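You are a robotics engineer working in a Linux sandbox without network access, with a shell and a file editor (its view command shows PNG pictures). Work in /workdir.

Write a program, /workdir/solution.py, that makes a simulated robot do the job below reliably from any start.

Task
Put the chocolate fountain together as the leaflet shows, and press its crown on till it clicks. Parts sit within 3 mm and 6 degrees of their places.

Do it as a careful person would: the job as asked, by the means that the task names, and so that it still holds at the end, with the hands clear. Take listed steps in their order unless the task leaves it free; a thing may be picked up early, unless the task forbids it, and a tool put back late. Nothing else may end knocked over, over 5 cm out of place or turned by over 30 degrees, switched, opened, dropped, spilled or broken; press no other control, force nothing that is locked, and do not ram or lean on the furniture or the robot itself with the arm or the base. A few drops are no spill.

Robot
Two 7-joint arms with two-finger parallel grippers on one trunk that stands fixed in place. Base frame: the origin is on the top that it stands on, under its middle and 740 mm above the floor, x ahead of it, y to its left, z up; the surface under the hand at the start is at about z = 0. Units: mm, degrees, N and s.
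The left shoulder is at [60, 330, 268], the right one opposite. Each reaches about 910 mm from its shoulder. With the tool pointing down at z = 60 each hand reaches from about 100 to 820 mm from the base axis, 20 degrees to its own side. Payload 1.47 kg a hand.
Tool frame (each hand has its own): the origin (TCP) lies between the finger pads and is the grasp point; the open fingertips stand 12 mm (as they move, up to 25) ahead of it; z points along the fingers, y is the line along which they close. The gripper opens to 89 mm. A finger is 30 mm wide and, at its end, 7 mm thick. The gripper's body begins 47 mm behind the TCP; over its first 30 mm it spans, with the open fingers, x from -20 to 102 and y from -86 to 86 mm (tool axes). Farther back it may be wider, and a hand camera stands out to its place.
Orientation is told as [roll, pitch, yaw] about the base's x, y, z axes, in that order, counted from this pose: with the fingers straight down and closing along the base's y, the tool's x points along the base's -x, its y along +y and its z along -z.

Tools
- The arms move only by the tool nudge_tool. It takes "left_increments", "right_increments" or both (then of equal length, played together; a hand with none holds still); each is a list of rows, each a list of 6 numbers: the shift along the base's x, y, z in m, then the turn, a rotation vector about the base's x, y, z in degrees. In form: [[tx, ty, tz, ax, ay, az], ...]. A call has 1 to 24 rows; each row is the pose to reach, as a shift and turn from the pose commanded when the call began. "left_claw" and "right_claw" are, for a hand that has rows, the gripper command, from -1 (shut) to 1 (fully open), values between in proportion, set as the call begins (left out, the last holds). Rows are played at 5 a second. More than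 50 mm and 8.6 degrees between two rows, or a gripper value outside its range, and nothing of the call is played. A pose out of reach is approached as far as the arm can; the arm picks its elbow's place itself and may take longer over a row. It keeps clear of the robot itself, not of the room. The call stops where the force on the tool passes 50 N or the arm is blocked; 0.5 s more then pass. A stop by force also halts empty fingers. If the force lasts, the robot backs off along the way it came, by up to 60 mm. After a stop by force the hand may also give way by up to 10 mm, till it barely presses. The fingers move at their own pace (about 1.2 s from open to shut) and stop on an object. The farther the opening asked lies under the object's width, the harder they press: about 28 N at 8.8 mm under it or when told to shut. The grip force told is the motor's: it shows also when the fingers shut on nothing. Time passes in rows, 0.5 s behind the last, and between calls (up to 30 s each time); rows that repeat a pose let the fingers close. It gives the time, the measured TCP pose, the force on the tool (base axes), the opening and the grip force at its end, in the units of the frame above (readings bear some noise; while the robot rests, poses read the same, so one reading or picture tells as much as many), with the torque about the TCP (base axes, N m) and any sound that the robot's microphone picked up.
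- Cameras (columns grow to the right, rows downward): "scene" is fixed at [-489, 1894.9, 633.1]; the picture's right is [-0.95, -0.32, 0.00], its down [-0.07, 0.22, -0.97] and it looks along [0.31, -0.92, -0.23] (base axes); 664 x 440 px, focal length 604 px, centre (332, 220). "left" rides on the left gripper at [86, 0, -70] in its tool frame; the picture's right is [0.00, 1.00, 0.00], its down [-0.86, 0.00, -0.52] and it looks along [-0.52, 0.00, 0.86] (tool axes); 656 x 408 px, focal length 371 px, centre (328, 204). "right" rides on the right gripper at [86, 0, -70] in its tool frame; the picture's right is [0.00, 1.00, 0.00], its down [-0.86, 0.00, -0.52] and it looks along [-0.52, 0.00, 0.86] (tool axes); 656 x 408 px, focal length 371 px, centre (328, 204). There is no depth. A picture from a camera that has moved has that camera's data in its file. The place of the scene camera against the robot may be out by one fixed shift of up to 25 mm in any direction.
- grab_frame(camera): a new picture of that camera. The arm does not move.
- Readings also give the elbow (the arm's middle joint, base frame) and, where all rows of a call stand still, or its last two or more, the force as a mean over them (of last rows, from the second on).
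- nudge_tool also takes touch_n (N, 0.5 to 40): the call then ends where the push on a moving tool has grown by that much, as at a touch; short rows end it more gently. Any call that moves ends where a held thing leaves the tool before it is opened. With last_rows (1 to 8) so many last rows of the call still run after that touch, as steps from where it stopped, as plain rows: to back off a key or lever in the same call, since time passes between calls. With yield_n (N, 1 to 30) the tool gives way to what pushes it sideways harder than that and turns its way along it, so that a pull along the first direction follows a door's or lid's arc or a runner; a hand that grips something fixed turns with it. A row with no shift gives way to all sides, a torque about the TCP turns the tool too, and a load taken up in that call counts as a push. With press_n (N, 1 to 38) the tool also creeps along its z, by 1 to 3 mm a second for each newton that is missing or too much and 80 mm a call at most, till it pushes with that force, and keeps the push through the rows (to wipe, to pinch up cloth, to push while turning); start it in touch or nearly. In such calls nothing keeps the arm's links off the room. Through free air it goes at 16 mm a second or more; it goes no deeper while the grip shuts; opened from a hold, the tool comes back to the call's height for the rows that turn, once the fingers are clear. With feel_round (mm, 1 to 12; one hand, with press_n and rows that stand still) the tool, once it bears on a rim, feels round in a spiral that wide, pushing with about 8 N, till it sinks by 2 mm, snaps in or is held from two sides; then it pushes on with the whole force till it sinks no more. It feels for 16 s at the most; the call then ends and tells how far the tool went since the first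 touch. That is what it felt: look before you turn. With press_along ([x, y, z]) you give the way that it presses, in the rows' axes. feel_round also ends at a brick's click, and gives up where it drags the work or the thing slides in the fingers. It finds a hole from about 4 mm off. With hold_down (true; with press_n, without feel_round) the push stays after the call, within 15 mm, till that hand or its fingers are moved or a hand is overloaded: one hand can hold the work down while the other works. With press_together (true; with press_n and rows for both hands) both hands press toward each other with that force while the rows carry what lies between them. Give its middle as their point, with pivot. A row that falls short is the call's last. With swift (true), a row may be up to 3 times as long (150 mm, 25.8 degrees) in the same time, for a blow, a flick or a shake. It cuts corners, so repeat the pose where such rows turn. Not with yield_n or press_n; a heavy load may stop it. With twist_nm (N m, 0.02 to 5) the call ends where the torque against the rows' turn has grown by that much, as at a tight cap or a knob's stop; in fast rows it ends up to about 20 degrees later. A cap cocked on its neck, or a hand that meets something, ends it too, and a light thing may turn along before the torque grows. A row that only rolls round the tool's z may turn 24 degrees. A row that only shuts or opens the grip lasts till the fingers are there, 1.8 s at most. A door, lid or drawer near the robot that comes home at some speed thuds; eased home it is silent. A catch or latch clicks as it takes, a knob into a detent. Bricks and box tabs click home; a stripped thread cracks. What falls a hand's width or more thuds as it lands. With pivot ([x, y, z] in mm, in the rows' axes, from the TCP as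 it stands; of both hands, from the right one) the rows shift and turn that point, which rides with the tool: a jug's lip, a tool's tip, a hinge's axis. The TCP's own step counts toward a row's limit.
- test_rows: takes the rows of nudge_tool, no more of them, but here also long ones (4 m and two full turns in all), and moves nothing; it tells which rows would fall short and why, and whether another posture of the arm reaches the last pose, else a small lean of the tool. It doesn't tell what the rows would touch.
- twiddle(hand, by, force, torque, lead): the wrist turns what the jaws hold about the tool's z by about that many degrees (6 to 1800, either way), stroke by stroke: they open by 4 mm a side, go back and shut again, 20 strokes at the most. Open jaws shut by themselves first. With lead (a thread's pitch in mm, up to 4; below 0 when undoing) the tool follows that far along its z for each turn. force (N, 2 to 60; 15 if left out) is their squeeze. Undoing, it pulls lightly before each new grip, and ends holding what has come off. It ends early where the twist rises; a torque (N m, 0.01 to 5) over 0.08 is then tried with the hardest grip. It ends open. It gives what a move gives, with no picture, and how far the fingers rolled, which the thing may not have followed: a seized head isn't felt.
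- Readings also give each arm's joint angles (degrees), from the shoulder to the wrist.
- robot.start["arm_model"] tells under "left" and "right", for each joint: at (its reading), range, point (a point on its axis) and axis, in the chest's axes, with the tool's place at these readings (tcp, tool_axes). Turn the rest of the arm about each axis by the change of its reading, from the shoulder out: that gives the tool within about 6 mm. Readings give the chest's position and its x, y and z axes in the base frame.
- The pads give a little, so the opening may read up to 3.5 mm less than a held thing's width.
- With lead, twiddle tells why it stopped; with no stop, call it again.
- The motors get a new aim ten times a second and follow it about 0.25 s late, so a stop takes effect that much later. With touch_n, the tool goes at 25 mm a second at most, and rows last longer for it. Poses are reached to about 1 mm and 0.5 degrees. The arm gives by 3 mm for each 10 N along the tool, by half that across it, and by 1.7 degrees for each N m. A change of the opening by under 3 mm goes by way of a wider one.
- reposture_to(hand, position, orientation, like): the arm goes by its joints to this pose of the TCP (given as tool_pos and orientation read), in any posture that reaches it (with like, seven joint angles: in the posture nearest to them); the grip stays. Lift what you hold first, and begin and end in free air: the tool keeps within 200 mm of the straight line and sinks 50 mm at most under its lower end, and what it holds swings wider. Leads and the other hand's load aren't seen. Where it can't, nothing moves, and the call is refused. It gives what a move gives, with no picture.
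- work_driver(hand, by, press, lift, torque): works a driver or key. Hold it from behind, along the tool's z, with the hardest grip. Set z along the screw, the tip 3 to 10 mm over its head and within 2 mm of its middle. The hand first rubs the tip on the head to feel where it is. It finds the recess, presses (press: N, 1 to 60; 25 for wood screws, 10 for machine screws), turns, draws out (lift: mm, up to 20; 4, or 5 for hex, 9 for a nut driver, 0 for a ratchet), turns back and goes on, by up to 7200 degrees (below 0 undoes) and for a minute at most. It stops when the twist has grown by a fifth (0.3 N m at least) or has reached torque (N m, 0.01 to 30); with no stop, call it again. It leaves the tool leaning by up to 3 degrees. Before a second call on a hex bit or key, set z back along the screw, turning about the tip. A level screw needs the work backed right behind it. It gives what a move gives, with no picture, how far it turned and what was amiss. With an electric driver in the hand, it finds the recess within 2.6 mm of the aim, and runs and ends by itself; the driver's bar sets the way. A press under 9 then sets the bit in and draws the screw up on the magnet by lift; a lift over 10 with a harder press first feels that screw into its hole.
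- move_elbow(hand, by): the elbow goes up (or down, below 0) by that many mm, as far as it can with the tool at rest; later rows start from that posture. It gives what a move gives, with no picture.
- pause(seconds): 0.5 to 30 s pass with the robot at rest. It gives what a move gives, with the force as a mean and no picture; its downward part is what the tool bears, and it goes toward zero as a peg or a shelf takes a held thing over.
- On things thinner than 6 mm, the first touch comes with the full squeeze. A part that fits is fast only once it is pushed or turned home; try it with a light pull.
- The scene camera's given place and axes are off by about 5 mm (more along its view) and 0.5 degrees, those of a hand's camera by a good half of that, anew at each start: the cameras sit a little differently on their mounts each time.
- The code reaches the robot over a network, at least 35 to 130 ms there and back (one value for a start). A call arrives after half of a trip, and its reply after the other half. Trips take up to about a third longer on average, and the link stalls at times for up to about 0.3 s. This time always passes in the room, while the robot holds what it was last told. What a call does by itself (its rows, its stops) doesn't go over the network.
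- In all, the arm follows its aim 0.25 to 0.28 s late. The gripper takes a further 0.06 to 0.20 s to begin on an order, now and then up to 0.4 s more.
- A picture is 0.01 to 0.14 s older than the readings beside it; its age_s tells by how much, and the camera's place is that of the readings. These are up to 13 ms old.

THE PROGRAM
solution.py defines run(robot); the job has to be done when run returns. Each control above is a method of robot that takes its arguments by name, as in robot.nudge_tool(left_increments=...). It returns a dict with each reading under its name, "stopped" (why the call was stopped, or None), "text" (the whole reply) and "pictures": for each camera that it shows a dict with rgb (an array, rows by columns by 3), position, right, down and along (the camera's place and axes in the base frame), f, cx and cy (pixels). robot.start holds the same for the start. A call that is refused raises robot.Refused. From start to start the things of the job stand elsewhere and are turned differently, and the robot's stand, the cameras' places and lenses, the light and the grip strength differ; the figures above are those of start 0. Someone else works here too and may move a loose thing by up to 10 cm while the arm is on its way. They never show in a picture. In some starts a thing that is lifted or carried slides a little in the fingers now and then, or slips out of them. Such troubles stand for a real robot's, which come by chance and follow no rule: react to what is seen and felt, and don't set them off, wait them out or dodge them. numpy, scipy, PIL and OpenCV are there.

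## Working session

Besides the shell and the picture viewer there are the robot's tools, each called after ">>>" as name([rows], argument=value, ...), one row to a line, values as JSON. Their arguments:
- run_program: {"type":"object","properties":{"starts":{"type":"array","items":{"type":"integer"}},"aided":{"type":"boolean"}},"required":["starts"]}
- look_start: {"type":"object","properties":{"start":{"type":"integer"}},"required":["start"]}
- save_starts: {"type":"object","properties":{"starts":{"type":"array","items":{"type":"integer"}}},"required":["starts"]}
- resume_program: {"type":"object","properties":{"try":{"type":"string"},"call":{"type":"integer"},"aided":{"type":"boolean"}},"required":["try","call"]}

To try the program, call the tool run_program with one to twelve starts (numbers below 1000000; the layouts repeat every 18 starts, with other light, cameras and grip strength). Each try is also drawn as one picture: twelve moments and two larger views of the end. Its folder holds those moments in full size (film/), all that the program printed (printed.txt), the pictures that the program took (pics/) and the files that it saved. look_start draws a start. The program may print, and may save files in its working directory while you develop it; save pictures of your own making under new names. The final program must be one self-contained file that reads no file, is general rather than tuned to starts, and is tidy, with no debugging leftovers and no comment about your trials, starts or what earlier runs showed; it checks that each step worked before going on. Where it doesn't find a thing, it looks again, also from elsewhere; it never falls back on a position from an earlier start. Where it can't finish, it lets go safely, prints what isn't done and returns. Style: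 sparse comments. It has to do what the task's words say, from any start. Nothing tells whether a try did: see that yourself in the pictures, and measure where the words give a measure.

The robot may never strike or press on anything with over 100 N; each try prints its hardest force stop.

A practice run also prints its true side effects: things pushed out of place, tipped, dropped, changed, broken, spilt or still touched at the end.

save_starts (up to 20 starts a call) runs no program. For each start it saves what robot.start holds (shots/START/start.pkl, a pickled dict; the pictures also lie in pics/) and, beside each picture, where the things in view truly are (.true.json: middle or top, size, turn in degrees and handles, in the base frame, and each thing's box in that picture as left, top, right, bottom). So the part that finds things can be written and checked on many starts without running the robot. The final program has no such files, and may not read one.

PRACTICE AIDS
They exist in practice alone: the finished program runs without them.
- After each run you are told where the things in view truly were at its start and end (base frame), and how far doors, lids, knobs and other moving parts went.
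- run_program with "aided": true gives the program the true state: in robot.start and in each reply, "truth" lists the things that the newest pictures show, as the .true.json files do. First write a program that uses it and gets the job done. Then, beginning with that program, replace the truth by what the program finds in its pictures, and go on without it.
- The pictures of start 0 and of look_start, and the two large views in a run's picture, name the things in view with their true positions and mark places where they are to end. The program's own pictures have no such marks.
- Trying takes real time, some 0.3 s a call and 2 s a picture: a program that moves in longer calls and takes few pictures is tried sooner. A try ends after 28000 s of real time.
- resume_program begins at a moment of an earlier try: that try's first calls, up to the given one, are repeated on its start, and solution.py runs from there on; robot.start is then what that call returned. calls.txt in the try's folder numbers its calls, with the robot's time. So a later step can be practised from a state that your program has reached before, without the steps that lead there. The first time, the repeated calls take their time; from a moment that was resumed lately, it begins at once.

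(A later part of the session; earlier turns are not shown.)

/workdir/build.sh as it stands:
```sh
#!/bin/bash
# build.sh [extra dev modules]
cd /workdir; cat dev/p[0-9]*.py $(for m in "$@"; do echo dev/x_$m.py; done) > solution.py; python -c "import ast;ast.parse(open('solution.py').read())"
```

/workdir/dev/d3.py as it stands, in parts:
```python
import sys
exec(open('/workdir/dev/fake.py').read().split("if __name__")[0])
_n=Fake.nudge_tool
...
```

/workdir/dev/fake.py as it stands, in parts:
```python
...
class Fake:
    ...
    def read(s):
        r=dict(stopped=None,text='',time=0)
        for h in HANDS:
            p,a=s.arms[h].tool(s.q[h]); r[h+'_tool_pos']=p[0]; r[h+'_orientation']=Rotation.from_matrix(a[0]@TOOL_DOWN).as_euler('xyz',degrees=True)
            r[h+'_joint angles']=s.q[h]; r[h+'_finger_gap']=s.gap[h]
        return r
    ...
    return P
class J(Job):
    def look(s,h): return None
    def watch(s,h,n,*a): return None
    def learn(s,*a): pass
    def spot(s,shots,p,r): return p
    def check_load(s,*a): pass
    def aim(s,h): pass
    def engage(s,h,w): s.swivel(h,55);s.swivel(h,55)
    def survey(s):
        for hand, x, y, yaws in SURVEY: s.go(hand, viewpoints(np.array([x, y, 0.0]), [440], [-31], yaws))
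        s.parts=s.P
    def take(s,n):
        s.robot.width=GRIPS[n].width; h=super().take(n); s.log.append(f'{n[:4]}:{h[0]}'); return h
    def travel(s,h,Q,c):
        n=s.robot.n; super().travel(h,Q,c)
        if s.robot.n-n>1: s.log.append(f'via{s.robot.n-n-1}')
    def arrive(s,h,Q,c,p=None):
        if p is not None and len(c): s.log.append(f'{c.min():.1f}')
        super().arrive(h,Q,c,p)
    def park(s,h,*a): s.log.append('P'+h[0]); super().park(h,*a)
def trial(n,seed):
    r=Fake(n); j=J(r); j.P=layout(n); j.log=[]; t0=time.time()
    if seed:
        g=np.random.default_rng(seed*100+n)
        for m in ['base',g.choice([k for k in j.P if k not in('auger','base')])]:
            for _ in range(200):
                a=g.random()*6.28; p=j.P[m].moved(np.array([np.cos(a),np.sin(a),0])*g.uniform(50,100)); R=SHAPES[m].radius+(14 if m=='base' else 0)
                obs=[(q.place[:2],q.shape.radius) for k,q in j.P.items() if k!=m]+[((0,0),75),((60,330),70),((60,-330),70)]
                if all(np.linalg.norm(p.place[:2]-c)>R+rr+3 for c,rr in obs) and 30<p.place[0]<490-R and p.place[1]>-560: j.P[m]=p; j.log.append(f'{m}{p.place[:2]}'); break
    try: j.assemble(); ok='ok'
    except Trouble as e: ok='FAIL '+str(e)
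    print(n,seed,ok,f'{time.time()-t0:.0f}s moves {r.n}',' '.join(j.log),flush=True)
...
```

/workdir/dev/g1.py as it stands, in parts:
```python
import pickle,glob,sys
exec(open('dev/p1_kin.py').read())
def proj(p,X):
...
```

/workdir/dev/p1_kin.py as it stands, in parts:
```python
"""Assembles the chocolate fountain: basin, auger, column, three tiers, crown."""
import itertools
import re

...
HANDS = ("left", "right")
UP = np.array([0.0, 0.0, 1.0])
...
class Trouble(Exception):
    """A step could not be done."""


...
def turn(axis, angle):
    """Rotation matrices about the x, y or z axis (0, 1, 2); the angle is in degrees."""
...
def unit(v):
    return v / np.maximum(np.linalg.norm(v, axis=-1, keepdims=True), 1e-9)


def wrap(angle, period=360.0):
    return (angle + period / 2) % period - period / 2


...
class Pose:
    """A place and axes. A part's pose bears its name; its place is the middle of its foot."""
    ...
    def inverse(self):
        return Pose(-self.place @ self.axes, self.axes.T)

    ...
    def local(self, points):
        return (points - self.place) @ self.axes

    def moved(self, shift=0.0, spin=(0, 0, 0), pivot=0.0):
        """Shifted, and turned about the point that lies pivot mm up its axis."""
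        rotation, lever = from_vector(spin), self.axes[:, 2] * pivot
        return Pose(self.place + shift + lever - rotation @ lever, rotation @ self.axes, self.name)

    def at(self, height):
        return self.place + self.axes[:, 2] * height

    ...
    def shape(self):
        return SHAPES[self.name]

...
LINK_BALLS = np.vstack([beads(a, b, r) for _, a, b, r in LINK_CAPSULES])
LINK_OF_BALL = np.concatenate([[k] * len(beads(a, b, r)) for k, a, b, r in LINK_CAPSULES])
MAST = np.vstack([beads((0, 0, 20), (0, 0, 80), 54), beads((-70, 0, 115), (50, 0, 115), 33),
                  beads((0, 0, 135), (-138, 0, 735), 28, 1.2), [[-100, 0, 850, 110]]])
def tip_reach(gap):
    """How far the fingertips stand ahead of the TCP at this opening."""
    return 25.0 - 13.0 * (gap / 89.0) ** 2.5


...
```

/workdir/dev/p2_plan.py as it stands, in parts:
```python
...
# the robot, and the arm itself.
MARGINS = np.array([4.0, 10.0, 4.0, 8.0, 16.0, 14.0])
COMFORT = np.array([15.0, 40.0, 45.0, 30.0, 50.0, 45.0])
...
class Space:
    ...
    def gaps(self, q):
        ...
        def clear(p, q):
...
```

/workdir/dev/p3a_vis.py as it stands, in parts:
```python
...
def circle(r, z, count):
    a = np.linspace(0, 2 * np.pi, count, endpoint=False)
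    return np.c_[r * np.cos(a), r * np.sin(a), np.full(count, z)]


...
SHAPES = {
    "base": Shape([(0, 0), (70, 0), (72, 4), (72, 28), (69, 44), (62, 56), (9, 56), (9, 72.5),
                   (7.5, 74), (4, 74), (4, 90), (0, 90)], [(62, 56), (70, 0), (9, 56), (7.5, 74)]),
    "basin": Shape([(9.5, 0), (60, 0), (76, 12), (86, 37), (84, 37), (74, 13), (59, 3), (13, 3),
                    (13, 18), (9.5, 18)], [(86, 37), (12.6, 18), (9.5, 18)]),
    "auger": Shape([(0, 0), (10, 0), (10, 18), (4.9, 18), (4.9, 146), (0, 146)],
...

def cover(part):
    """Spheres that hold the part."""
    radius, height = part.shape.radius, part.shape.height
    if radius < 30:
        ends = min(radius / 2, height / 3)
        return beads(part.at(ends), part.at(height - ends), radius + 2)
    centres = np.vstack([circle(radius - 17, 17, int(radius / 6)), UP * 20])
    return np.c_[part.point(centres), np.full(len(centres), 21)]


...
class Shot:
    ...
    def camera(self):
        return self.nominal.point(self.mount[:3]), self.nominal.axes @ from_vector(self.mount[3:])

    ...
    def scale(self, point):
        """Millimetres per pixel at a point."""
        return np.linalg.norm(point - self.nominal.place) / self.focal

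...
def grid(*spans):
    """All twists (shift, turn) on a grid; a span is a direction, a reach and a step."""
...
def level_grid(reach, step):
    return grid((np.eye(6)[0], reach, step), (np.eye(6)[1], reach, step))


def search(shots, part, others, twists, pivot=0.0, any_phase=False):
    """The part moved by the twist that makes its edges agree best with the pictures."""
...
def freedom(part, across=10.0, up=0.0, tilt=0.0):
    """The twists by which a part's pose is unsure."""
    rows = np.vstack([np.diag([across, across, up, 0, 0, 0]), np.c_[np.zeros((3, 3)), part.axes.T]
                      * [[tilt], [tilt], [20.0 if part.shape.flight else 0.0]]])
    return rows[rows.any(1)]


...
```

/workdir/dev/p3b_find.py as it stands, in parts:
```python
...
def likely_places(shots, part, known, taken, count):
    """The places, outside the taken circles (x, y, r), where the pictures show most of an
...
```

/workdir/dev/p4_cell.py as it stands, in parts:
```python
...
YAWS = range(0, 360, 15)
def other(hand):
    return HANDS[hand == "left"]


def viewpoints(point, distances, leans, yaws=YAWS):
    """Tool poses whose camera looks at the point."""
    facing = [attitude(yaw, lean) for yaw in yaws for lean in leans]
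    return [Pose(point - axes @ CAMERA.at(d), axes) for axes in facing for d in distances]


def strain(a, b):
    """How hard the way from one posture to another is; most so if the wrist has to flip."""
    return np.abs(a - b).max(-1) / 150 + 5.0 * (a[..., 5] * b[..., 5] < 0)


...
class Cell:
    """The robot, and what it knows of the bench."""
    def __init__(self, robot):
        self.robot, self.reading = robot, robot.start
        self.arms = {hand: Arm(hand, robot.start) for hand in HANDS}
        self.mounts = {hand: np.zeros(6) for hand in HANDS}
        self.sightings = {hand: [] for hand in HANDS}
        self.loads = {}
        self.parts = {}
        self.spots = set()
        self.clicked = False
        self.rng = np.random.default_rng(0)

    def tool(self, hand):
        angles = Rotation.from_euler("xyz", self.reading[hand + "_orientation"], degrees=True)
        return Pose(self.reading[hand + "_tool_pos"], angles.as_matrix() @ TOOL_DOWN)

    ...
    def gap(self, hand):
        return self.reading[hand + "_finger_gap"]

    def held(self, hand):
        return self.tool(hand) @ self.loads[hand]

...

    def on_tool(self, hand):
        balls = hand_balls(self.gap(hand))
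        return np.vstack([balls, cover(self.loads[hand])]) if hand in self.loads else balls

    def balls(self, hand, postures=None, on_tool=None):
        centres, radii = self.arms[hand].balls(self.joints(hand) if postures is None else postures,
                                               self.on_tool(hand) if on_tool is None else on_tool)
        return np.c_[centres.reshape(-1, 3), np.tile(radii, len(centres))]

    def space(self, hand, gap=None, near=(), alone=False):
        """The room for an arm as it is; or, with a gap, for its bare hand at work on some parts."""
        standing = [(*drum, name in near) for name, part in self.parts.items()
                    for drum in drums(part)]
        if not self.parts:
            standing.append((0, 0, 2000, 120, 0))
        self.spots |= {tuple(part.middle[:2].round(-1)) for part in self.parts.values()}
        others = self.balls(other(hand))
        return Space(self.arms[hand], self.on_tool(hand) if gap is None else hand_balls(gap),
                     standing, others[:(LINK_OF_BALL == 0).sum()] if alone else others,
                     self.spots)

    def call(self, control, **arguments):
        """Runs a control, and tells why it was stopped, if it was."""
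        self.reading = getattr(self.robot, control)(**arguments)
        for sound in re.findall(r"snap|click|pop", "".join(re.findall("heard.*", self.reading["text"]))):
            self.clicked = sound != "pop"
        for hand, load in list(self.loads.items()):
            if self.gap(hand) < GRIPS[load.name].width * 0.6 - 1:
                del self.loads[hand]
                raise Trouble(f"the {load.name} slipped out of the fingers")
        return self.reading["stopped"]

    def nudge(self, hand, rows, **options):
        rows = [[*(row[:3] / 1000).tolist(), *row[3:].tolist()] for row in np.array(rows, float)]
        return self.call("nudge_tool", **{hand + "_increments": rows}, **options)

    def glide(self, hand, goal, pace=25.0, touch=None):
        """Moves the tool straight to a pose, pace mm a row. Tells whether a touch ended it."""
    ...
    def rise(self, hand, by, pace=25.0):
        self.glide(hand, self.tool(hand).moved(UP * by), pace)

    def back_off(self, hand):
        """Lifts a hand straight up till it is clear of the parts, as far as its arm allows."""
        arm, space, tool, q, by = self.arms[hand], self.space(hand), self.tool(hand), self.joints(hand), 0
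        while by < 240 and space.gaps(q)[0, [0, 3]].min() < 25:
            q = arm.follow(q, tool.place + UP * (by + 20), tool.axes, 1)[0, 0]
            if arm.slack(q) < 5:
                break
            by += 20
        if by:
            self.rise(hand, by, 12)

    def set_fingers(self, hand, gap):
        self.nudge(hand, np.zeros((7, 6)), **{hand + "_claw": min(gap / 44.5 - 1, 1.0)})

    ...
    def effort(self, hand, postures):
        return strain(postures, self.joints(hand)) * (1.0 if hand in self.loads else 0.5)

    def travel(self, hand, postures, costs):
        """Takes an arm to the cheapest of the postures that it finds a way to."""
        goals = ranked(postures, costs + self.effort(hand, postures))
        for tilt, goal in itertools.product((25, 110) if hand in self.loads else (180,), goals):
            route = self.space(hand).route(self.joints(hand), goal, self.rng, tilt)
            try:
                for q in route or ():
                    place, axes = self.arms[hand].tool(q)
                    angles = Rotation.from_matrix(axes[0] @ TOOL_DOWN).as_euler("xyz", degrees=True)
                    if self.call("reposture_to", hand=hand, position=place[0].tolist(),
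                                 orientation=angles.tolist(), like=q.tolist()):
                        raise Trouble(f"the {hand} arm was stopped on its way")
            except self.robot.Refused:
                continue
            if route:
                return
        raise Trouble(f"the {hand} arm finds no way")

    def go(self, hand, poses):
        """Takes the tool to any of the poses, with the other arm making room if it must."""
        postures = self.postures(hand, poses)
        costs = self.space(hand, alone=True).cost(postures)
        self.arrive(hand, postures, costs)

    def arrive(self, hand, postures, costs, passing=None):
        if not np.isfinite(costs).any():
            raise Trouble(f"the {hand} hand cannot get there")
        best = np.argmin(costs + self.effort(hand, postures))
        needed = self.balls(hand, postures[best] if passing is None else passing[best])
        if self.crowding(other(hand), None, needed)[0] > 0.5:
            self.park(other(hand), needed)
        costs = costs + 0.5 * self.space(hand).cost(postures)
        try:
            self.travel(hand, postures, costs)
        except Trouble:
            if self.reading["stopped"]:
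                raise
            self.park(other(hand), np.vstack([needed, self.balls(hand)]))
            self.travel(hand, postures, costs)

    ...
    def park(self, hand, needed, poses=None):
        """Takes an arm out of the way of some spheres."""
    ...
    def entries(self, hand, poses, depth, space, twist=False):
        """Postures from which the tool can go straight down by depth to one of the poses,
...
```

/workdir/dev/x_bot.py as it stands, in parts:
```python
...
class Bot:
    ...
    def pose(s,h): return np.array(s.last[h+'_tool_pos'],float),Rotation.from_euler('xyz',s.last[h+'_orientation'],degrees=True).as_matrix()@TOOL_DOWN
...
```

```bash
cd /workdir && python - <<'E'
s=open('dev/p4_cell.py').read()
s=s.replace('''        self.sightings = {hand: [] for hand in HANDS}
        self.loads = {}
        self.parts = {}
        self.spots = set()
''','''        self.loads, self.parts, self.last_seen = {}, {}, {}
        self.stack = ["base"]
        self.spots = set()
''')
s=s.replace('''        if not self.parts:
            standing.append((0, 0, 2000, 120, 0))
''','''        # A part whose place is not known may be anywhere.
        for name in set(SHAPES) - {part.name for part in self.things()}:
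            standing.append((0, 0, 2000, self.resting(name).place[2] + SHAPES[name].height, 0))
''')
s=s.replace('''                     standing, others[:(LINK_OF_BALL == 0).sum()] if alone else others,
                     self.spots)
''','''                     standing, others[:TRUNK_BALLS] if alone else others, self.spots)
''')
s=s.replace('''    def on_tool(self, hand):''','''    def resting(self, name, place=(0, 0)):
        """A part upright at a place, in the fountain or else on the bench or a tray."""
        height = SEATS[name] if name in self.stack else 8 if name == "auger" else 2
        return Pose((*place[:2], height), None, name)

    def on_tool(self, hand):''')
s=s.replace('''        self.reading = getattr(self.robot, control)(**arguments)
''','''        self.reading = getattr(self.robot, control)(**arguments)
''')
s=s.replace('''            if self.gap(hand) < GRIPS[load.name].width * 0.6 - 1:
                del self.loads[hand]
''','''            self.last_seen[load.name] = self.held(hand).middle
            if self.gap(hand) < GRIPS[load.name].width * 0.6 - 1:
                del self.loads[hand]
''')
s=s.replace('''space.gaps(q)[0, [0, 3]].min() < 25:''','''space.gaps(q)[0, [0, 3, 4]].min() < 25:''')
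s=s.replace('''        costs = costs + 0.5 * self.space(hand).cost(postures)
        try:
''','''        space = self.space(hand)
        costs = costs + 0.5 * space.cost(postures)
        if passing is not None:
            room = space.gaps(passing.reshape(-1, 7))[:, 4].reshape(len(costs), -1).min(1)
            costs = costs + np.maximum(MARGINS[4] - room, 0)
        try:
''')
open('dev/p4_cell.py','w').write(s)
s=open('dev/p1_kin.py').read()
s=s.replace('''MAST = np.vstack(''','''# The first balls lie on the first joint's axis and stay where they are.
TRUNK_BALLS = int((np.cumsum(np.abs(LINK_BALLS[:, :2]).sum(1)) == 0).sum())
MAST = np.vstack(''')
open('dev/p1_kin.py','w').write(s)
s=open('dev/p2_plan.py').read()
s=s.replace("8.0, 16.0, 14.0])","8.0, 22.0, 14.0])")
open('dev/p2_plan.py','w').write(s)
s=open('dev/p3a_vis.py').read()
s=s.replace('''

def cover(part):''','''# The height of each part's foot in the finished fountain, in the order of assembly.
SEATS = {"base": 0, "basin": 56, "auger": 74, "column": 60, "large tier": 90, "medium tier": 122,
         "small tier": 152, "crown": 196}


def cover(part):''',1)
open('dev/p3a_vis.py','w').write(s)
E
cat > dev/p5_find.py <<'E'


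# ----------------------------------------------------------------- finding

# Large parts come first: once found, they no longer pass for smaller ones.
FIND_ORDER = ["basin", "base", "large tier", "medium tier", "small tier", "column", "auger", "crown"]
SURVEY = [("right", 300, -330, range(150, 211, 15)), ("left", 250, 100, range(75, 121, 15)),
          ("left", 300, 350, range(165, 211, 15)), ("right", 250, -110, range(240, 286, 15))]
SWEEP = [(200, 300), (200, -300), (330, 0), (170, -500), (170, 500), (400, 300), (400, -330),
         (130, -140), (130, 140)]
# The share of a part's edges that has to show for it to count as seen.
SURE = 0.35


def distance(a, b):
    return np.linalg.norm(a.middle - b.middle)


class Finder(Cell):
    """Keeps track of where the parts are."""

    def free_hand(self, place):
        hand = HANDS[int(place[1] < 40)]
        return other(hand) if hand in self.loads else hand

    def yaw(self, hand, axes=np.eye(3)):
        facing = axes.T @ self.tool(hand).axes[:, 1]
        return np.degrees(np.arctan2(-facing[0], facing[1]))

    def view(self, hand, point, distances, yaws=YAWS, leans=(-31, -15)):
        self.go(hand, viewpoints(np.array(point, float), distances, leans, yaws))

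    def other_yaws(self, hand):
        return [yaw for yaw in YAWS if abs(wrap(yaw - self.yaw(hand))) > 55]

    def note(self, part):
        """Notes where a part is. The parts of the fountain go together."""
        for name in self.stack if part.name in self.stack else ():
            self.parts[name] = self.resting(name, part.place)
        if part.name not in self.stack:
            self.parts[part.name] = part

    def forget(self, name):
        for lost in self.stack if name in self.stack else [name]:
            self.last_seen[lost] = self.parts.pop(lost).middle

    def measure(self, shots, part, reach):
        """Fits a part that is within reach of a pose. Returns what fit does."""
        if part.tilt < 10 and part.place[2] < 15:
            part = self.resting(part.name, part.place)
        step = max(1.5 * min(shot.scale(part.middle) for shot in shots), reach / 30)
        others = self.things()
        found = search(shots, part, others, level_grid(reach, step), any_phase=True)
        loose = part.name not in self.stack
        return fit(shots, found, others, freedom(part, up=2.0 * loose, tilt=1.2 * loose))

    def spot(self, shots, part, reach):
        """The part as measured near a pose, or None if it is not there."""
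        found, share, count = self.measure(shots, part, reach)
        return found if share > SURE and count > 30 else None

    def candidates(self, shots, name):
        """Where the pictures may show a part, best first, and whether it is plain to see."""
        group = self.stack if name in self.stack else [name]
        known = [part for part in self.things() if part.name not in group]
        taken = [(0, 0, 55)] + [(*arm.shoulder[:2], 60) for arm in self.arms.values()]
        taken += [(*p.place[:2], p.shape.radius) for p in self.parts.values() if p.name not in group]
        found = []
        for guess, merit in likely_places(shots, self.resting(name), known, taken, 16):
            part, share, count = self.measure(shots, guess, 4)
            # The leaflet's drawings, at the back, look like parts.
            evidence = (share - 0.2) * np.sqrt(count) * (0.4 if part.place[0] > 495 else 1.0)
            if share > 0.27 and count > 25:
                found.append((evidence, part, merit > 0.36 and evidence > 2.5))
        return [f[1:] for f in sorted(found, key=lambda f: -f[0])]

    def confirm(self, part):
        """Takes a close look at what may be a part. Returns it if it is one."""
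        hand = self.free_hand(part.place)
        try:
            self.view(hand, part.middle, (210, 260, 320))
        except NoWay:
            return None
        shot = self.look(hand)
        guesses = [part] + [p for p, _ in self.candidates([shot], part.name)[:2]]
        found, share, count = max((self.measure([shot], guess, 10) for guess in guesses),
                                  key=lambda f: f[1] * (f[2] > 60))
        return found if share > SURE + 0.05 and count > 60 else None

    def sweep(self, name):
        """Pictures of where a part was last seen, then of the whole bench."""
        last = [self.last_seen[name][:2]] * 2 if name in self.last_seen else []
        for x, y in last + SWEEP:
            hand = self.free_hand((x, y))
            try:
                self.view(hand, (x, y, 0), (420, 480), self.other_yaws(hand), (-45, -31, -15))
            except NoWay:
                continue
            yield self.look(hand)

    def hunt(self, name, shots=()):
        """Looks for a part, from more and more places, till it is found."""
        refuted, seen = [], list(shots)
        for shot in itertools.chain([None] * bool(shots), self.sweep(name)):
            seen += [shot] * bool(shot)
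            fresh = [(part, plain) for part, plain in self.candidates(seen, name)
                     if all(distance(part, r) > 25 for r in refuted)]
            for part, plain in fresh[:2]:
                found = part if plain else self.confirm(part)
                if found:
                    return self.note(found)
                refuted.append(part)
        raise Hopeless(f"the {name} is nowhere to be seen")

    def survey(self):
        shots = []
        for hand in HANDS:
            self.set_fingers(hand, 89)
        for hand, x, y, yaws in SURVEY:
            self.view(hand, (x, y, 0), [440], yaws, [-31])
            shots.append(self.look(hand))
        calibrate(shots, [], (16, 10, 5, 3, 2))
        for name in FIND_ORDER[:5]:
            for part, plain in self.candidates(shots, name)[:1]:
                if plain:
                    self.note(part)
        for part in calibrate(shots, list(self.parts.values()), (4, 3, 2, 1.5)):
            self.note(part)
        for name in FIND_ORDER:
            if name not in self.parts:
                self.hunt(name, shots)

    def watch(self, hand, name):
        """Looks at a part till it is seen to stand still. Returns the last picture."""
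        before, misses = None, 0
        for _ in range(8):
            shot = self.look(hand)
            seen = self.spot([shot], self.parts[name], 25)
            for guess, _ in [] if seen else self.candidates([shot], name)[:2]:
                seen = seen or distance(guess, self.parts[name]) < 130 and self.spot([shot], guess, 4)
            if seen:
                self.note(seen)
                if before and distance(seen, before) < 1.5:
                    return shot
            before, misses = seen, misses + (not seen)
            if misses == 3:
                break
            self.call("pause", seconds=0.5)
        self.forget(name)
        raise Trouble(f"the {name} is not where it was")
E
git mv 2>/dev/null; mv dev/p5_job.py dev/old_p5_job.txt
cat > dev/p6_job.py <<'E'


# --------------------------------------------------------------------- job

class Grip:
    """How a part is held and fitted. A hold is a lean, a point on the pads (tool x, and mm behind
    the fingertips) and that point's height on the part. The part's foot is clear of the fountain
    at the height hover, and its close fit begins at the height tight."""

    def __init__(self, width, holds, hover, tight):
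        self.width, self.holds, self.hover, self.tight = width, holds, hover, tight
        self.opening = width + 26

    def tools(self, part, hold):
        """The tool poses, all round the part, that take it by this hold."""
        lean, x, inset, height = hold
        pad = np.array([x, 0, tip_reach(self.width) - inset])
        return [part @ Pose(UP * height - axes @ pad, axes)
                for axes in (attitude(yaw, lean) for yaw in YAWS)]


# Leaning, the hand lets the column pass between its palm and its camera.
COLLAR_HOLD = (-42, -6, 2, 31)
GRIPS = {
    "basin": Grip(26, [(0, 0, 0, 5.5)], 170, 90),
    "auger": Grip(10, [(0, 0, 0, 128.5)], 125, 90),
    "column": Grip(34, [(0, 0, 0, 115), (-30, -2, 14, 133)], 255, 200),
    "large tier": Grip(53, [COLLAR_HOLD], 245, 106),
    "medium tier": Grip(47, [COLLAR_HOLD], 245, 150),
    "small tier": Grip(41, [COLLAR_HOLD], 245, 190),
    "crown": Grip(54, [(-44, -7, 9, 27.5)], 255, 206),
}
APPROACH = 80.0
PROBES = np.vstack([np.zeros(3), circle(1.6, 0, 4), circle(3.0, 0, 6)])


def straightened(part):
    return Pose(part.place, None, part.name) if part.tilt < 2.5 else part


class Job(Finder):
    def __init__(self, robot):
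        super().__init__(robot)
        self.anchors, self.origins = {}, {}
        self.measured = False

    def mark(self):
        """The part by which the fountain is best found from above."""
        return "basin" if "basin" in self.stack else "base"

    def centre(self):
        return self.parts["base"].place

    def foot(self, hand):
        return self.held(hand).place[2]

    # Taking a part

    def entries_at(self, hand, load, place, depth, near):
        poses = [Pose(place, turn(2, yaw)) @ load.inverse() for yaw in YAWS]
        space = self.space(hand, GRIPS[load.name].opening, near, alone=True)
        return self.entries(hand, poses, depth, space, twist=load.name == "auger")

    def seat_entries(self, hand, load):
        seat = SEATS[load.name]
        return self.entries_at(hand, load, self.centre() + UP * seat, GRIPS[load.name].hover - seat,
                               self.stack)

    def reach_for(self, name):
        """Brings the best suited hand over a part. Returns the hand and its hold on the part."""
        part, grip = straightened(self.parts[name]), GRIPS[name]
        choices = []
        for hand, (rank, hold) in itertools.product(HANDS, enumerate(grip.holds)):
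            tools = grip.tools(part, hold)
            high, costs, passing = self.entries(hand, tools, APPROACH,
                                                self.space(hand, grip.opening, [name], alone=True))
            if np.isfinite(costs).any():
                over, placing, _ = self.seat_entries(hand, tools[0].inverse() @ part)
                costs = costs + (placing + 0.5 * strain(high[:, None], over)).min(1, initial=np.inf)
                across = max(part.place[1] * (-1 if hand == "left" else 1), 0) / 150
                choices.append((costs.min() + rank + across, hand, hold, (high, costs, passing)))
        cost, hand, hold, taking = min(choices, key=lambda c: c[0], default=(np.inf,) * 4)
        if not np.isfinite(cost):
            self.forget(name)
            raise Trouble(f"no hand can take the {name} to the fountain")
        self.arrive(hand, *taking)
        self.set_fingers(hand, grip.opening)
        return hand, hold

    def grasp_pose(self, hand, name, hold):
        """The tool pose for a hold that is nearest to the tool's attitude."""
        part = straightened(self.parts[name])
        return GRIPS[name].tools(part.moved(spin=part.axes[:, 2] * self.yaw(hand, part.axes)), hold)[0]

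    def take(self, name):
        grip, shots, before = GRIPS[name], [], self.parts[name]
        hand, hold = self.reach_for(name)
        for allowed in (15, 5):
            shots.append(self.watch(hand, name))
            if distance(self.parts[name], before) > allowed:
                raise Trouble(f"the {name} has moved")
            before = self.parts[name]
            if len(shots) == 1:
                self.glide(hand, self.grasp_pose(hand, name, hold).moved(UP * 40), 12)
        self.note(self.spot(shots, before, 2) or before)
        goal = self.grasp_pose(hand, name, hold)
        if self.glide(hand, goal, 4, touch=5):
            if np.linalg.norm(self.tool(hand).place - goal.place) > 4:
                raise Trouble(f"the fingers met something on the way to the {name}")
            self.rise(hand, 1.0)
        there = self.spot([self.look(hand)], self.parts[name], 8)
        if there and distance(there, self.parts[name]) > 5:
            raise Trouble(f"the {name} has moved")
        self.set_fingers(hand, 0)
        if abs(self.gap(hand) - grip.width) > 4:
            self.set_fingers(hand, grip.opening)
            raise Trouble(f"the fingers missed the {name}")
        self.origins[name] = self.parts.pop(name)
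        load = self.tool(hand).inverse() @ self.origins[name]
        self.loads[hand] = load.moved((0, -load.at(hold[3])[1], 0))
        self.anchors[hand] = self.loads[hand], 1.0
        self.check_load(hand, self.look(hand))
        self.rise(hand, APPROACH, 12)
        return hand

    def check_load(self, hand, shot):
        """Measures how the part sits in the fingers, starting from how it was last known to."""
        anchor, usual = self.anchors[hand]
        part, others = shot.tool @ anchor, list(self.parts.values())
        twists = freedom(part, across=2.0, up=2.0, tilt=1.5)
        found, share, _ = fit([shot], part, others, twists)
        if share < 0.8 * usual:
            y, axis, none = shot.tool.axes[:, 1], part.axes[:, 2], np.zeros(3)
            slides = grid((np.r_[np.cross(y, axis), none], 4, 0.8), (np.r_[axis, none], 14, 1.0),
                          (np.r_[none, y], 9, 1.0))
            slid = search([shot], part, others, slides, part.local(shot.tool.at(15))[2])
            slid, better, _ = fit([shot], slid, others, twists)
            if better > share + 0.08:
                found, share = slid, better
        if share > SURE:
            self.loads[hand] = shot.tool.inverse() @ found
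            if usual == 1.0 or distance(found, part) > 1.5:
                self.anchors[hand] = self.loads[hand], share

    # Fitting a part

    def carry(self, hand, place, pace=25.0, touch=None):
        """Moves the held part, upright, till its foot is at a place."""
        part = self.held(hand)
        upright = part.moved(spin=unit(np.cross(part.axes[:, 2], UP)) * part.tilt)
        return self.glide(hand, Pose(place, upright.axes) @ self.loads[hand].inverse(), pace, touch)

    def inspect(self):
        """Measures the fountain from two sides with a free hand."""
        name, shots = self.mark(), []
        if name not in self.parts:
            self.hunt(name)
        hand = self.free_hand(self.centre())
        for distances in ((230, 300), (160, 220, 280)):
            before = self.parts[name]
            self.view(hand, self.centre() + UP * 70, distances, self.other_yaws(hand) if shots else YAWS)
            shots.append(self.watch(hand, name))
        if distance(self.parts[name], before) > 3:
            raise Trouble("the fountain has moved")
        self.note(self.spot(shots, self.parts[name], 2) or self.parts[name])
        self.measured = True

    def bring(self, hand):
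        """Brings the held part over the fountain."""
        postures, costs, passing = self.seat_entries(hand, self.loads[hand])
        # The basin hides the base from its own hand's camera, so the other hand looks on.
        if self.loads[hand].name == "basin" and np.isfinite(costs).any():
            needed = self.balls(hand, passing[np.argmin(costs + self.effort(hand, postures))])
            self.park(other(hand), needed, viewpoints(self.centre() + UP * 40, (330, 420), (10, 25)))
        self.arrive(hand, postures, costs, passing)

    def aim(self, hand):
        """Measures the held part and the fountain under it, and lines the two up."""
        name = self.loads[hand].name
        for _ in range(5):
            shot = self.look(hand)
            self.check_load(hand, shot)
            if name == "basin":
                seen = self.spot([self.look(other(hand))], self.parts["base"], 12)
                there = seen and distance(seen, self.parts["base"]) < 4
            else:
                mark = self.parts["column" if "column" in self.stack else "basin"]
                others = self.things()
                seen, share, _ = max((fit([shot], guess, others, freedom(mark)) for guess in (
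                    mark, search([shot], mark, others, level_grid(14, 0.7)))), key=lambda f: f[1])
                there = share > SURE
                if there:
                    self.note(seen)
            if not there:
                self.measured = False
                raise Trouble("the fountain has moved")
            part = self.held(hand)
            if np.linalg.norm((part.place - self.centre())[:2]) < 2 and part.tilt < 1.5:
                return
            self.carry(hand, self.centre() + UP * (GRIPS[name].hover - 10), 6)
        raise Trouble(f"the {name} cannot be lined up")

    def insert(self, hand):
        """Lowers the held part onto its seat, feeling round where it catches."""
        name = self.loads[hand].name
        grip, seat = GRIPS[name], SEATS[name]
        for count, probes in enumerate((PROBES[:5], PROBES[:5], PROBES)):
            self.aim(hand)
            if name == "auger":
                self.swivel(hand, 55 if count % 2 else -55)
            caught = self.carry(hand, self.centre() + UP * (grip.tight + 9), 5, touch=4)
            for probe in probes:
                height = self.foot(hand) + 4 if caught else grip.tight + 5
                self.carry(hand, self.centre() + probe + UP * height, 3)
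                self.carry(hand, self.centre() + probe + UP * (seat - 4), 3, touch=3)
                engaging = name == "auger" and self.foot(hand) < grip.tight + 2
                if engaging:
                    self.engage(hand, -1 if count % 2 else 1)
                if self.foot(hand) < seat + 4.5:
                    return
                if engaging:
                    break
                caught = True
                self.rise(hand, 3)
            self.rise(hand, grip.hover - 10 - self.foot(hand), 10)
        raise Trouble(f"the {name} does not go on")

    def swivel(self, hand, angle, pace=5.0, **options):
        """Turns the held part about its upright axis."""
        pivot = self.held(hand).place - self.tool(hand).place
        count = int(abs(angle) / pace) + 1
        rows = [(0, 0, 0, 0, 0, angle * k / count) for k in range(1, count + 1)]
        return self.nudge(hand, rows, pivot=pivot.tolist(), **options)

    def engage(self, hand, way):
        """Turns the auger on the drive till its socket takes the square, and lowers it."""
        for _ in range(2):
            if self.swivel(hand, way * 55, 3.0, press_n=4, twist_nm=0.08):
                break
        if self.foot(hand) < GRIPS["auger"].tight - 5:
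            self.swivel(hand, -way * 8, 3.0)
            self.glide(hand, self.tool(hand).moved(UP * (SEATS["auger"] - 4 - self.foot(hand))), 2, 3)

    def release(self, hand):
        part = self.held(hand)
        del self.loads[hand]
        self.parts[part.name] = part
        self.set_fingers(hand, GRIPS[part.name].opening)
        near = [p for p in self.parts.values() if np.linalg.norm((p.place - part.place)[:2]) < 30]
        top = max(p.at(p.shape.height)[2] for p in near)
        self.rise(hand, top + 60 - self.tool(hand).place[2], 15)

    def add(self, name):
        """One attempt at putting a part on the fountain."""
        if not self.measured:
            self.inspect()
        if name not in [part.name for part in self.things()]:
            self.hunt(name)
        hand = next(iter(self.loads), None) or self.take(name)
        self.bring(hand)
        self.insert(hand)
        if name == "crown" and not self.clicked:
            self.glide(hand, self.tool(hand).moved(-5 * UP), 0.7, touch=10)
        self.release(hand)
        self.spot([self.look(hand)], self.parts[name], 4)
        self.stack.append(name)
        self.note(self.parts["base"])

    def recover(self):
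        """Lets things come to rest, and lifts the hands clear."""
        for step in (lambda: self.call("pause", seconds=2), lambda: self.back_off("left"),
                     lambda: self.back_off("right")):
            with contextlib.suppress(Trouble):
                step()

    def persist(self, step, *arguments):
        for _ in range(8):
            try:
                return step(*arguments)
            except Trouble as trouble:
                print(f"Trying again: {trouble}.")
                self.recover()
        raise Hopeless("too many attempts failed")

    def assemble(self):
        self.persist(self.survey)
        for name in GRIPS:
            self.persist(self.add, name)


def run(robot):
    job = Job(robot)
    try:
        job.assemble()
    except Hopeless as reason:
        print(f"Not done: {reason}.")
E
python - <<'E'
s=open('/workdir/dev/p1_kin.py').read()
s=s.replace('import itertools\n','import contextlib\nimport itertools\n')
s=s.replace('''    """A step could not be done."""
''','''    """A step went wrong and may be tried again."""


class NoWay(Trouble):
    """An arm cannot get to where it is wanted."""


class Hopeless(Exception):
    """The job cannot be finished."""
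''')
open('/workdir/dev/p1_kin.py','w').write(s)
s=open('/workdir/dev/p4_cell.py').read()
s=s.replace('raise Trouble(f"the {hand} arm finds no way")','raise NoWay(f"the {hand} arm finds no way")')
s=s.replace('raise Trouble(f"the {hand} hand cannot get there")','raise NoWay(f"the {hand} hand cannot get there")')
s=s.replace('''        except Trouble:
            if self.reading["stopped"]:
                raise
            self.park''','''        except NoWay:
            self.park''')
open('/workdir/dev/p4_cell.py','w').write(s)
E
cat > dev/x_log.py <<'E'


import pickle,time,sys,builtins,traceback
np.set_printoptions(precision=1,suppress=True,linewidth=200)
_F=[]
def log(*a):
    if not _F: _F.append(open('log.txt','w',buffering=1))
    builtins.print(*a,file=_F[0])
def print(*a): builtins.print(*a); log('>>',*a)
TRUTH={}
def _true(n):
    for k,t in TRUTH.items():
        if n in k and 'tray' not in k: return t
_D=[0]; _N=[0]
def _fmt(a):
    if isinstance(a,Pose): return f'{a.name or ""}{a.place.round(1).tolist()}t{a.tilt:.1f}'
    if isinstance(a,(str,int,bool)) or a is None: return str(a)
    if isinstance(a,float): return f'{a:.1f}'
    if isinstance(a,np.ndarray) and a.size<4: return str(a.round(1).tolist())
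    return '.'
def _wrap(cls,name):
    f=getattr(cls,name)
    def g(self,*a,**k):
        log('  '*_D[0]+f'[{self.reading["time"]:.0f}] {name}('+','.join(_fmt(x) for x in a)+')'); _D[0]+=1; t0=time.process_time()
        try:
            o=f(self,*a,**k)
            if name=='candidates': log('  '*_D[0]+'=',*[_fmt(p)+'!'*bool(pl) for p,pl in o[:4]],'true',(_true(a[1]) or {}).get('centre'))
            if name in('confirm','seated','is_seated','lying'): log('  '*_D[0]+'=',_fmt(o))
            return o
        finally:
            _D[0]-=1
            if time.process_time()-t0>8 and _D[0]>0: log('  '*_D[0]+f'  ({name} cpu {time.process_time()-t0:.1f})')
    setattr(cls,name,g)
for _n in 'survey add take reach_for watch inspect bring aim insert engage release back_off park hunt confirm candidates press_crown set_down seated is_seated lying finish give_up'.split():
    if hasattr(Job,_n): _wrap(Job,_n)
_call=Cell.call
def call(self,control,**k):
    old=self.reading
    try: return _call(self,control,**k)
    except self.robot.Refused as e: log('REFUSED',e); raise
    finally:
        r=self.reading
        if r is not old and control!='pause':
            h=k.get('hand') or ('left' if 'left_increments' in k else 'right')
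            ex=' | '.join(l for l in r['text'].split('chest axes')[1].split('\n')[1:] if not l.startswith('stopped'))
            st=(r['stopped'] or '').replace('the force on the tool changed by as much as was asked','TOUCH').split('; the commanded')[0]
            log('  '*_D[0]+f'{control[:3]} {h[0]}',r[h+'_tool_pos'],r[h+'_orientation'],'F',r[h+'_ft_force'],'gap',r[h+'_finger_gap'],
                  (np.round(r[h+'_joint angles']).astype(int).tolist() if control[0]=='r' else ''),(f'foot {self.held(h).place.round(1)}' if h in self.loads else ''),('Tz %.2f'%r[h+'_wrist_torque'][2] if 'pivot' in k else ''),st,ex)
Cell.call=call
_look=Cell.look
def look(self,hand):
    grab=self.robot.grab_frame; box={}
    class R:
        def grab_frame(_,**k): box['o']=grab(**k); return box['o']
    real=self.robot; self.robot=R()
    try: shot=_look(self,hand)
    finally: self.robot=real
    now={t['name']:t for t in box['o'].get('truth') or []}; TRUTH.update(now); _N[0]+=1; shot.n=_N[0]
    tag=sys._getframe(1).f_code.co_name
    pickle.dump(dict(box['o']['pictures'][hand],cam=hand,truth=dict(TRUTH),fresh=list(now),read={k:v for k,v in self.reading.items() if k not in('pictures','truth')},mount=self.mounts[hand].copy(),
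        things=[(p.name,p.place,p.axes) for p in self.things()],held=[l.name for l in self.loads.values()],stack=list(self.stack),anchors={h:(a[0].place,a[0].axes,a[1]) for h,a in self.anchors.items()}),open('%03d_%s.pkl'%(_N[0],tag),'wb'))
    return shot
Cell.look=look
_fit=fit
def fit(shots,part,*a,**k):
    o=_fit(shots,part,*a,**k); t=_true(part.name); f=sys._getframe(1); tags=[]
    while f and len(tags)<4:
        if f.f_code.co_name not in('g','<genexpr>','<listcomp>','measure','spot'): tags.append(f.f_code.co_name)
        f=f.f_back
    if tags[0]!='candidates':
        log('  '*_D[0]+f'~{tags[0]} #{shots[-1].n}',_fmt(o[0]),f'share {o[1]:.2f} n {o[2]}',*(('err',o[0].middle-t['centre'],'tilt',t['tilt'],'yaw',t['yaw']) if t else ()))
    return o
_cal=calibrate
def calibrate(shots,*a):
    o=_cal(shots,*a); log('  '*_D[0]+'mount',[[round(float(v),2) for v in s.mount] for s in shots[:2]]); return o
_run=run
def run(robot):
    t0=time.process_time()
    try: _run(robot)
    except Exception: log(traceback.format_exc()); raise
    log(f'cpu {time.process_time()-t0:.0f}')
E
cat > dev/sum.py <<'E'
import sys,re,glob
for d in sys.argv[1:]:
    L=open(d+'/log.txt').read().split('\n'); out=[]
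    for l in L:
        s=l.strip()
        if re.match(r'(~|=|nud|rep|mount|AID|\(|\[\d+\] )',s):
            m=re.match(r'\[(\d+)\] (add|aim|hunt|confirm|set_down|press_crown|inspect|finish|give_up|lying)\((.*?)[,)\[]',s)
            if m: out.append({'add':f'\n  {m[1]}s {m[3]}:','aim':'a','confirm':'c','hunt':f'hunt({m[3]})'}.get(m[2],m[2]))
            if 'TOUCH' in s: out.append('t')
            if 'heard' in s: out.append('['+s[s.index('heard'):][:40]+']')
            m=re.search(r'stopped[^|]*',s)
            if m and 'TOUCH' not in m[0] and 'torque grew' not in m[0]: out.append('['+m[0][:150]+']')
        elif s: out.append('<<'+s[:170]+'>>')
    print(d,' '.join(out))
E
python - <<'E'
s=open('/workdir/dev/fake.py').read()
a=s.index('class J(Job):'); b=s.index('    def take(s,n):')
s=s[:a]+'''class J(Job):
    def look(s,h): return None
    def watch(s,h,n,*a): return None
    def spot(s,shots,p,r): return p
    def check_load(s,*a): pass
    def aim(s,h): pass
    def engage(s,h,w): s.swivel(h,55);s.swivel(h,55)
    def hunt(s,n,*a): raise Hopeless('lost '+n)
    def survey(s):
        for hand, x, y, yaws in SURVEY: s.view(hand, (x,y,0),[440],yaws,[-31])
        s.parts=s.P
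'''+s[b:]
s=s.replace("except Trouble as e","except Hopeless as e")
open('/workdir/dev/fake.py','w').write(s)
E
./build.sh log; (OMP_NUM_THREADS=1 python dev/fake.py "range(0,18,2)" 0 > /tmp/a.txt 2>&1 & OMP_NUM_THREADS=1 python dev/fake.py "range(1,18,2)" 0 > /tmp/b.txt 2>&1; wait; cat /tmp/a.txt /tmp/b.txt)
```

```text
Trying again: the right hand cannot get there.
Trying again: the right hand cannot get there.
Trying again: the right hand cannot get there.
Trying again: the right hand cannot get there.
Trying again: the right hand cannot get there.
Trying again: the right hand cannot get there.
Trying again: the right hand cannot get there.
Trying again: the right hand cannot get there.
0 0 FAIL too many attempts failed 0s moves 0 
Trying again: the right hand cannot get there.
Trying again: the right hand cannot get there.
Trying again: the right hand cannot get there.
Trying again: the right hand cannot get there.
Trying again: the right hand cannot get there.
Trying again: the right hand cannot get there.
Trying again: the right hand cannot get there.
Trying again: the right hand cannot get there.
2 0 FAIL too many attempts failed 0s moves 0 
Trying again: the right hand cannot get there.
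Trying again: the right hand cannot get there.
Trying again: the right hand cannot get there.
Trying again: the right hand cannot get there.
Trying again: the right hand cannot get there.
Trying again: the right hand cannot get there.
Trying again: the right hand cannot get there.
Trying again: the right hand cannot get there.
4 0 FAIL too many attempts failed 0s moves 0 
Trying again: the right hand cannot get there.
Trying again: the right hand cannot get there.
Trying again: the right hand cannot get there.
Trying again: the right hand cannot get there.
Trying again: the right hand cannot get there.
Trying again: the right hand cannot get there.
Trying again: the right hand cannot get there.
Trying again: the right hand cannot get there.
6 0 FAIL too many attempts failed 0s moves 0 
Trying again: the right hand cannot get there.
Trying again: the right hand cannot get there.
Trying again: the right hand cannot get there.
Trying again: the right hand cannot get there.
Trying again: the right hand cannot get there.
Trying again: the right hand cannot get there.
Trying again: the right hand cannot get there.
Trying again: the right hand cannot get there.
8 0 FAIL too many attempts failed 0s moves 0 
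Trying again: the right hand cannot get there.
Trying again: the right hand cannot get there.
Trying again: the right hand cannot get there.
Trying again: the right hand cannot get there.
Trying again: the right hand cannot get there.
Trying again: the right hand cannot get there.
Trying again: the right hand cannot get there.
Trying again: the right hand cannot get there.
10 0 FAIL too many attempts failed 0s moves 0 
Trying again: the right hand cannot get there.
Trying again: the right hand cannot get there.
Trying again: the right hand cannot get there.
Trying again: the right hand cannot get there.
Trying again: the right hand cannot get there.
Trying again: the right hand cannot get there.
Trying again: the right hand cannot get there.
Trying again: the right hand cannot get there.
12 0 FAIL too many attempts failed 0s moves 0 
Trying again: the right hand cannot get there.
Trying again: the right hand cannot get there.
Trying again: the right hand cannot get there.
Trying again: the right hand cannot get there.
Trying again: the right hand cannot get there.
Trying again: the right hand cannot get there.
Trying again: the right hand cannot get there.
Trying again: the right hand cannot get there.
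14 0 FAIL too many attempts failed 0s moves 0 
Trying again: the right hand cannot get there.
Trying again: the right hand cannot get there.
Trying again: the right hand cannot get there.
Trying again: the right hand cannot get there.
Trying again: the right hand cannot get there.
Trying again: the right hand cannot get there.
Trying again: the right hand cannot get there.
Trying again: the right hand cannot get there.
16 0 FAIL too many attempts failed 0s moves 0 
Trying again: the right hand cannot get there.
Trying again: the right hand cannot get there.
Trying again: the right hand cannot get there.
Trying again: the right hand cannot get there.
Trying again: the right hand cannot get there.
Trying again: the right hand cannot get there.
Trying again: the right hand cannot get there.
Trying again: the right hand cannot get there.
1 0 FAIL too many attempts failed 0s moves 0 
Trying again: the right hand cannot get there.
Trying again: the right hand cannot get there.
Trying again: the right hand cannot get there.
Trying again: the right hand cannot get there.
Trying again: the right hand cannot get there.
Trying again: the right hand cannot get there.
Trying again: the right hand cannot get there.
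Trying again: the right hand cannot get there.
3 0 FAIL too many attempts failed 0s moves 0 
Trying again: the right hand cannot get there.
Trying again: the right hand cannot get there.
Trying again: the right hand cannot get there.
Trying again: the right hand cannot get there.
Trying again: the right hand cannot get there.
Trying again: the right hand cannot get there.
Trying again: the right hand cannot get there.
Trying again: the right hand cannot get there.
5 0 FAIL too many attempts failed 0s moves 0 
Trying again: the right hand cannot get there.
Trying again: the right hand cannot get there.
Trying again: the right hand cannot get there.
Trying again: the right hand cannot get there.
Trying again: the right hand cannot get there.
Trying again: the right hand cannot get there.
Trying again: the right hand cannot get there.
Trying again: the right hand cannot get there.
7 0 FAIL too many attempts failed 0s moves 0 
Trying again: the right hand cannot get there.
Trying again: the right hand cannot get there.
Trying again: the right hand cannot get there.
Trying again: the right hand cannot get there.
Trying again: the right hand cannot get there.
Trying again: the right hand cannot get there.
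Trying again: the right hand cannot get there.
Trying again: the right hand cannot get there.
9 0 FAIL too many attempts failed 0s moves 0 
Trying again: the right hand cannot get there.
Trying again: the right hand cannot get there.
Trying again: the right hand cannot get there.
Trying again: the right hand cannot get there.
Trying again: the right hand cannot get there.
Trying again: the right hand cannot get there.
Trying again: the right hand cannot get there.
Trying again: the right hand cannot get there.
11 0 FAIL too many attempts failed 0s moves 0 
Trying again: the right hand cannot get there.
Trying again: the right hand cannot get there.
Trying again: the right hand cannot get there.
Trying again: the right hand cannot get there.
Trying again: the right hand cannot get there.
Trying again: the right hand cannot get there.
Trying again: the right hand cannot get there.
Trying again: the right hand cannot get there.
13 0 FAIL too many attempts failed 0s moves 0 
Trying again: the right hand cannot get there.
Trying again: the right hand cannot get there.
Trying again: the right hand cannot get there.
Trying again: the right hand cannot get there.
Trying again: the right hand cannot get there.
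Trying again: the right hand cannot get there.
Trying again: the right hand cannot get there.
Trying again: the right hand cannot get there.
15 0 FAIL too many attempts failed 0s moves 0 
Trying again: the right hand cannot get there.
Trying again: the right hand cannot get there.
Trying again: the right hand cannot get there.
Trying again: the right hand cannot get there.
Trying again: the right hand cannot get there.
Trying again: the right hand cannot get there.
Trying again: the right hand cannot get there.
Trying again: the right hand cannot get there.
17 0 FAIL too many attempts failed 0s moves 0 
```

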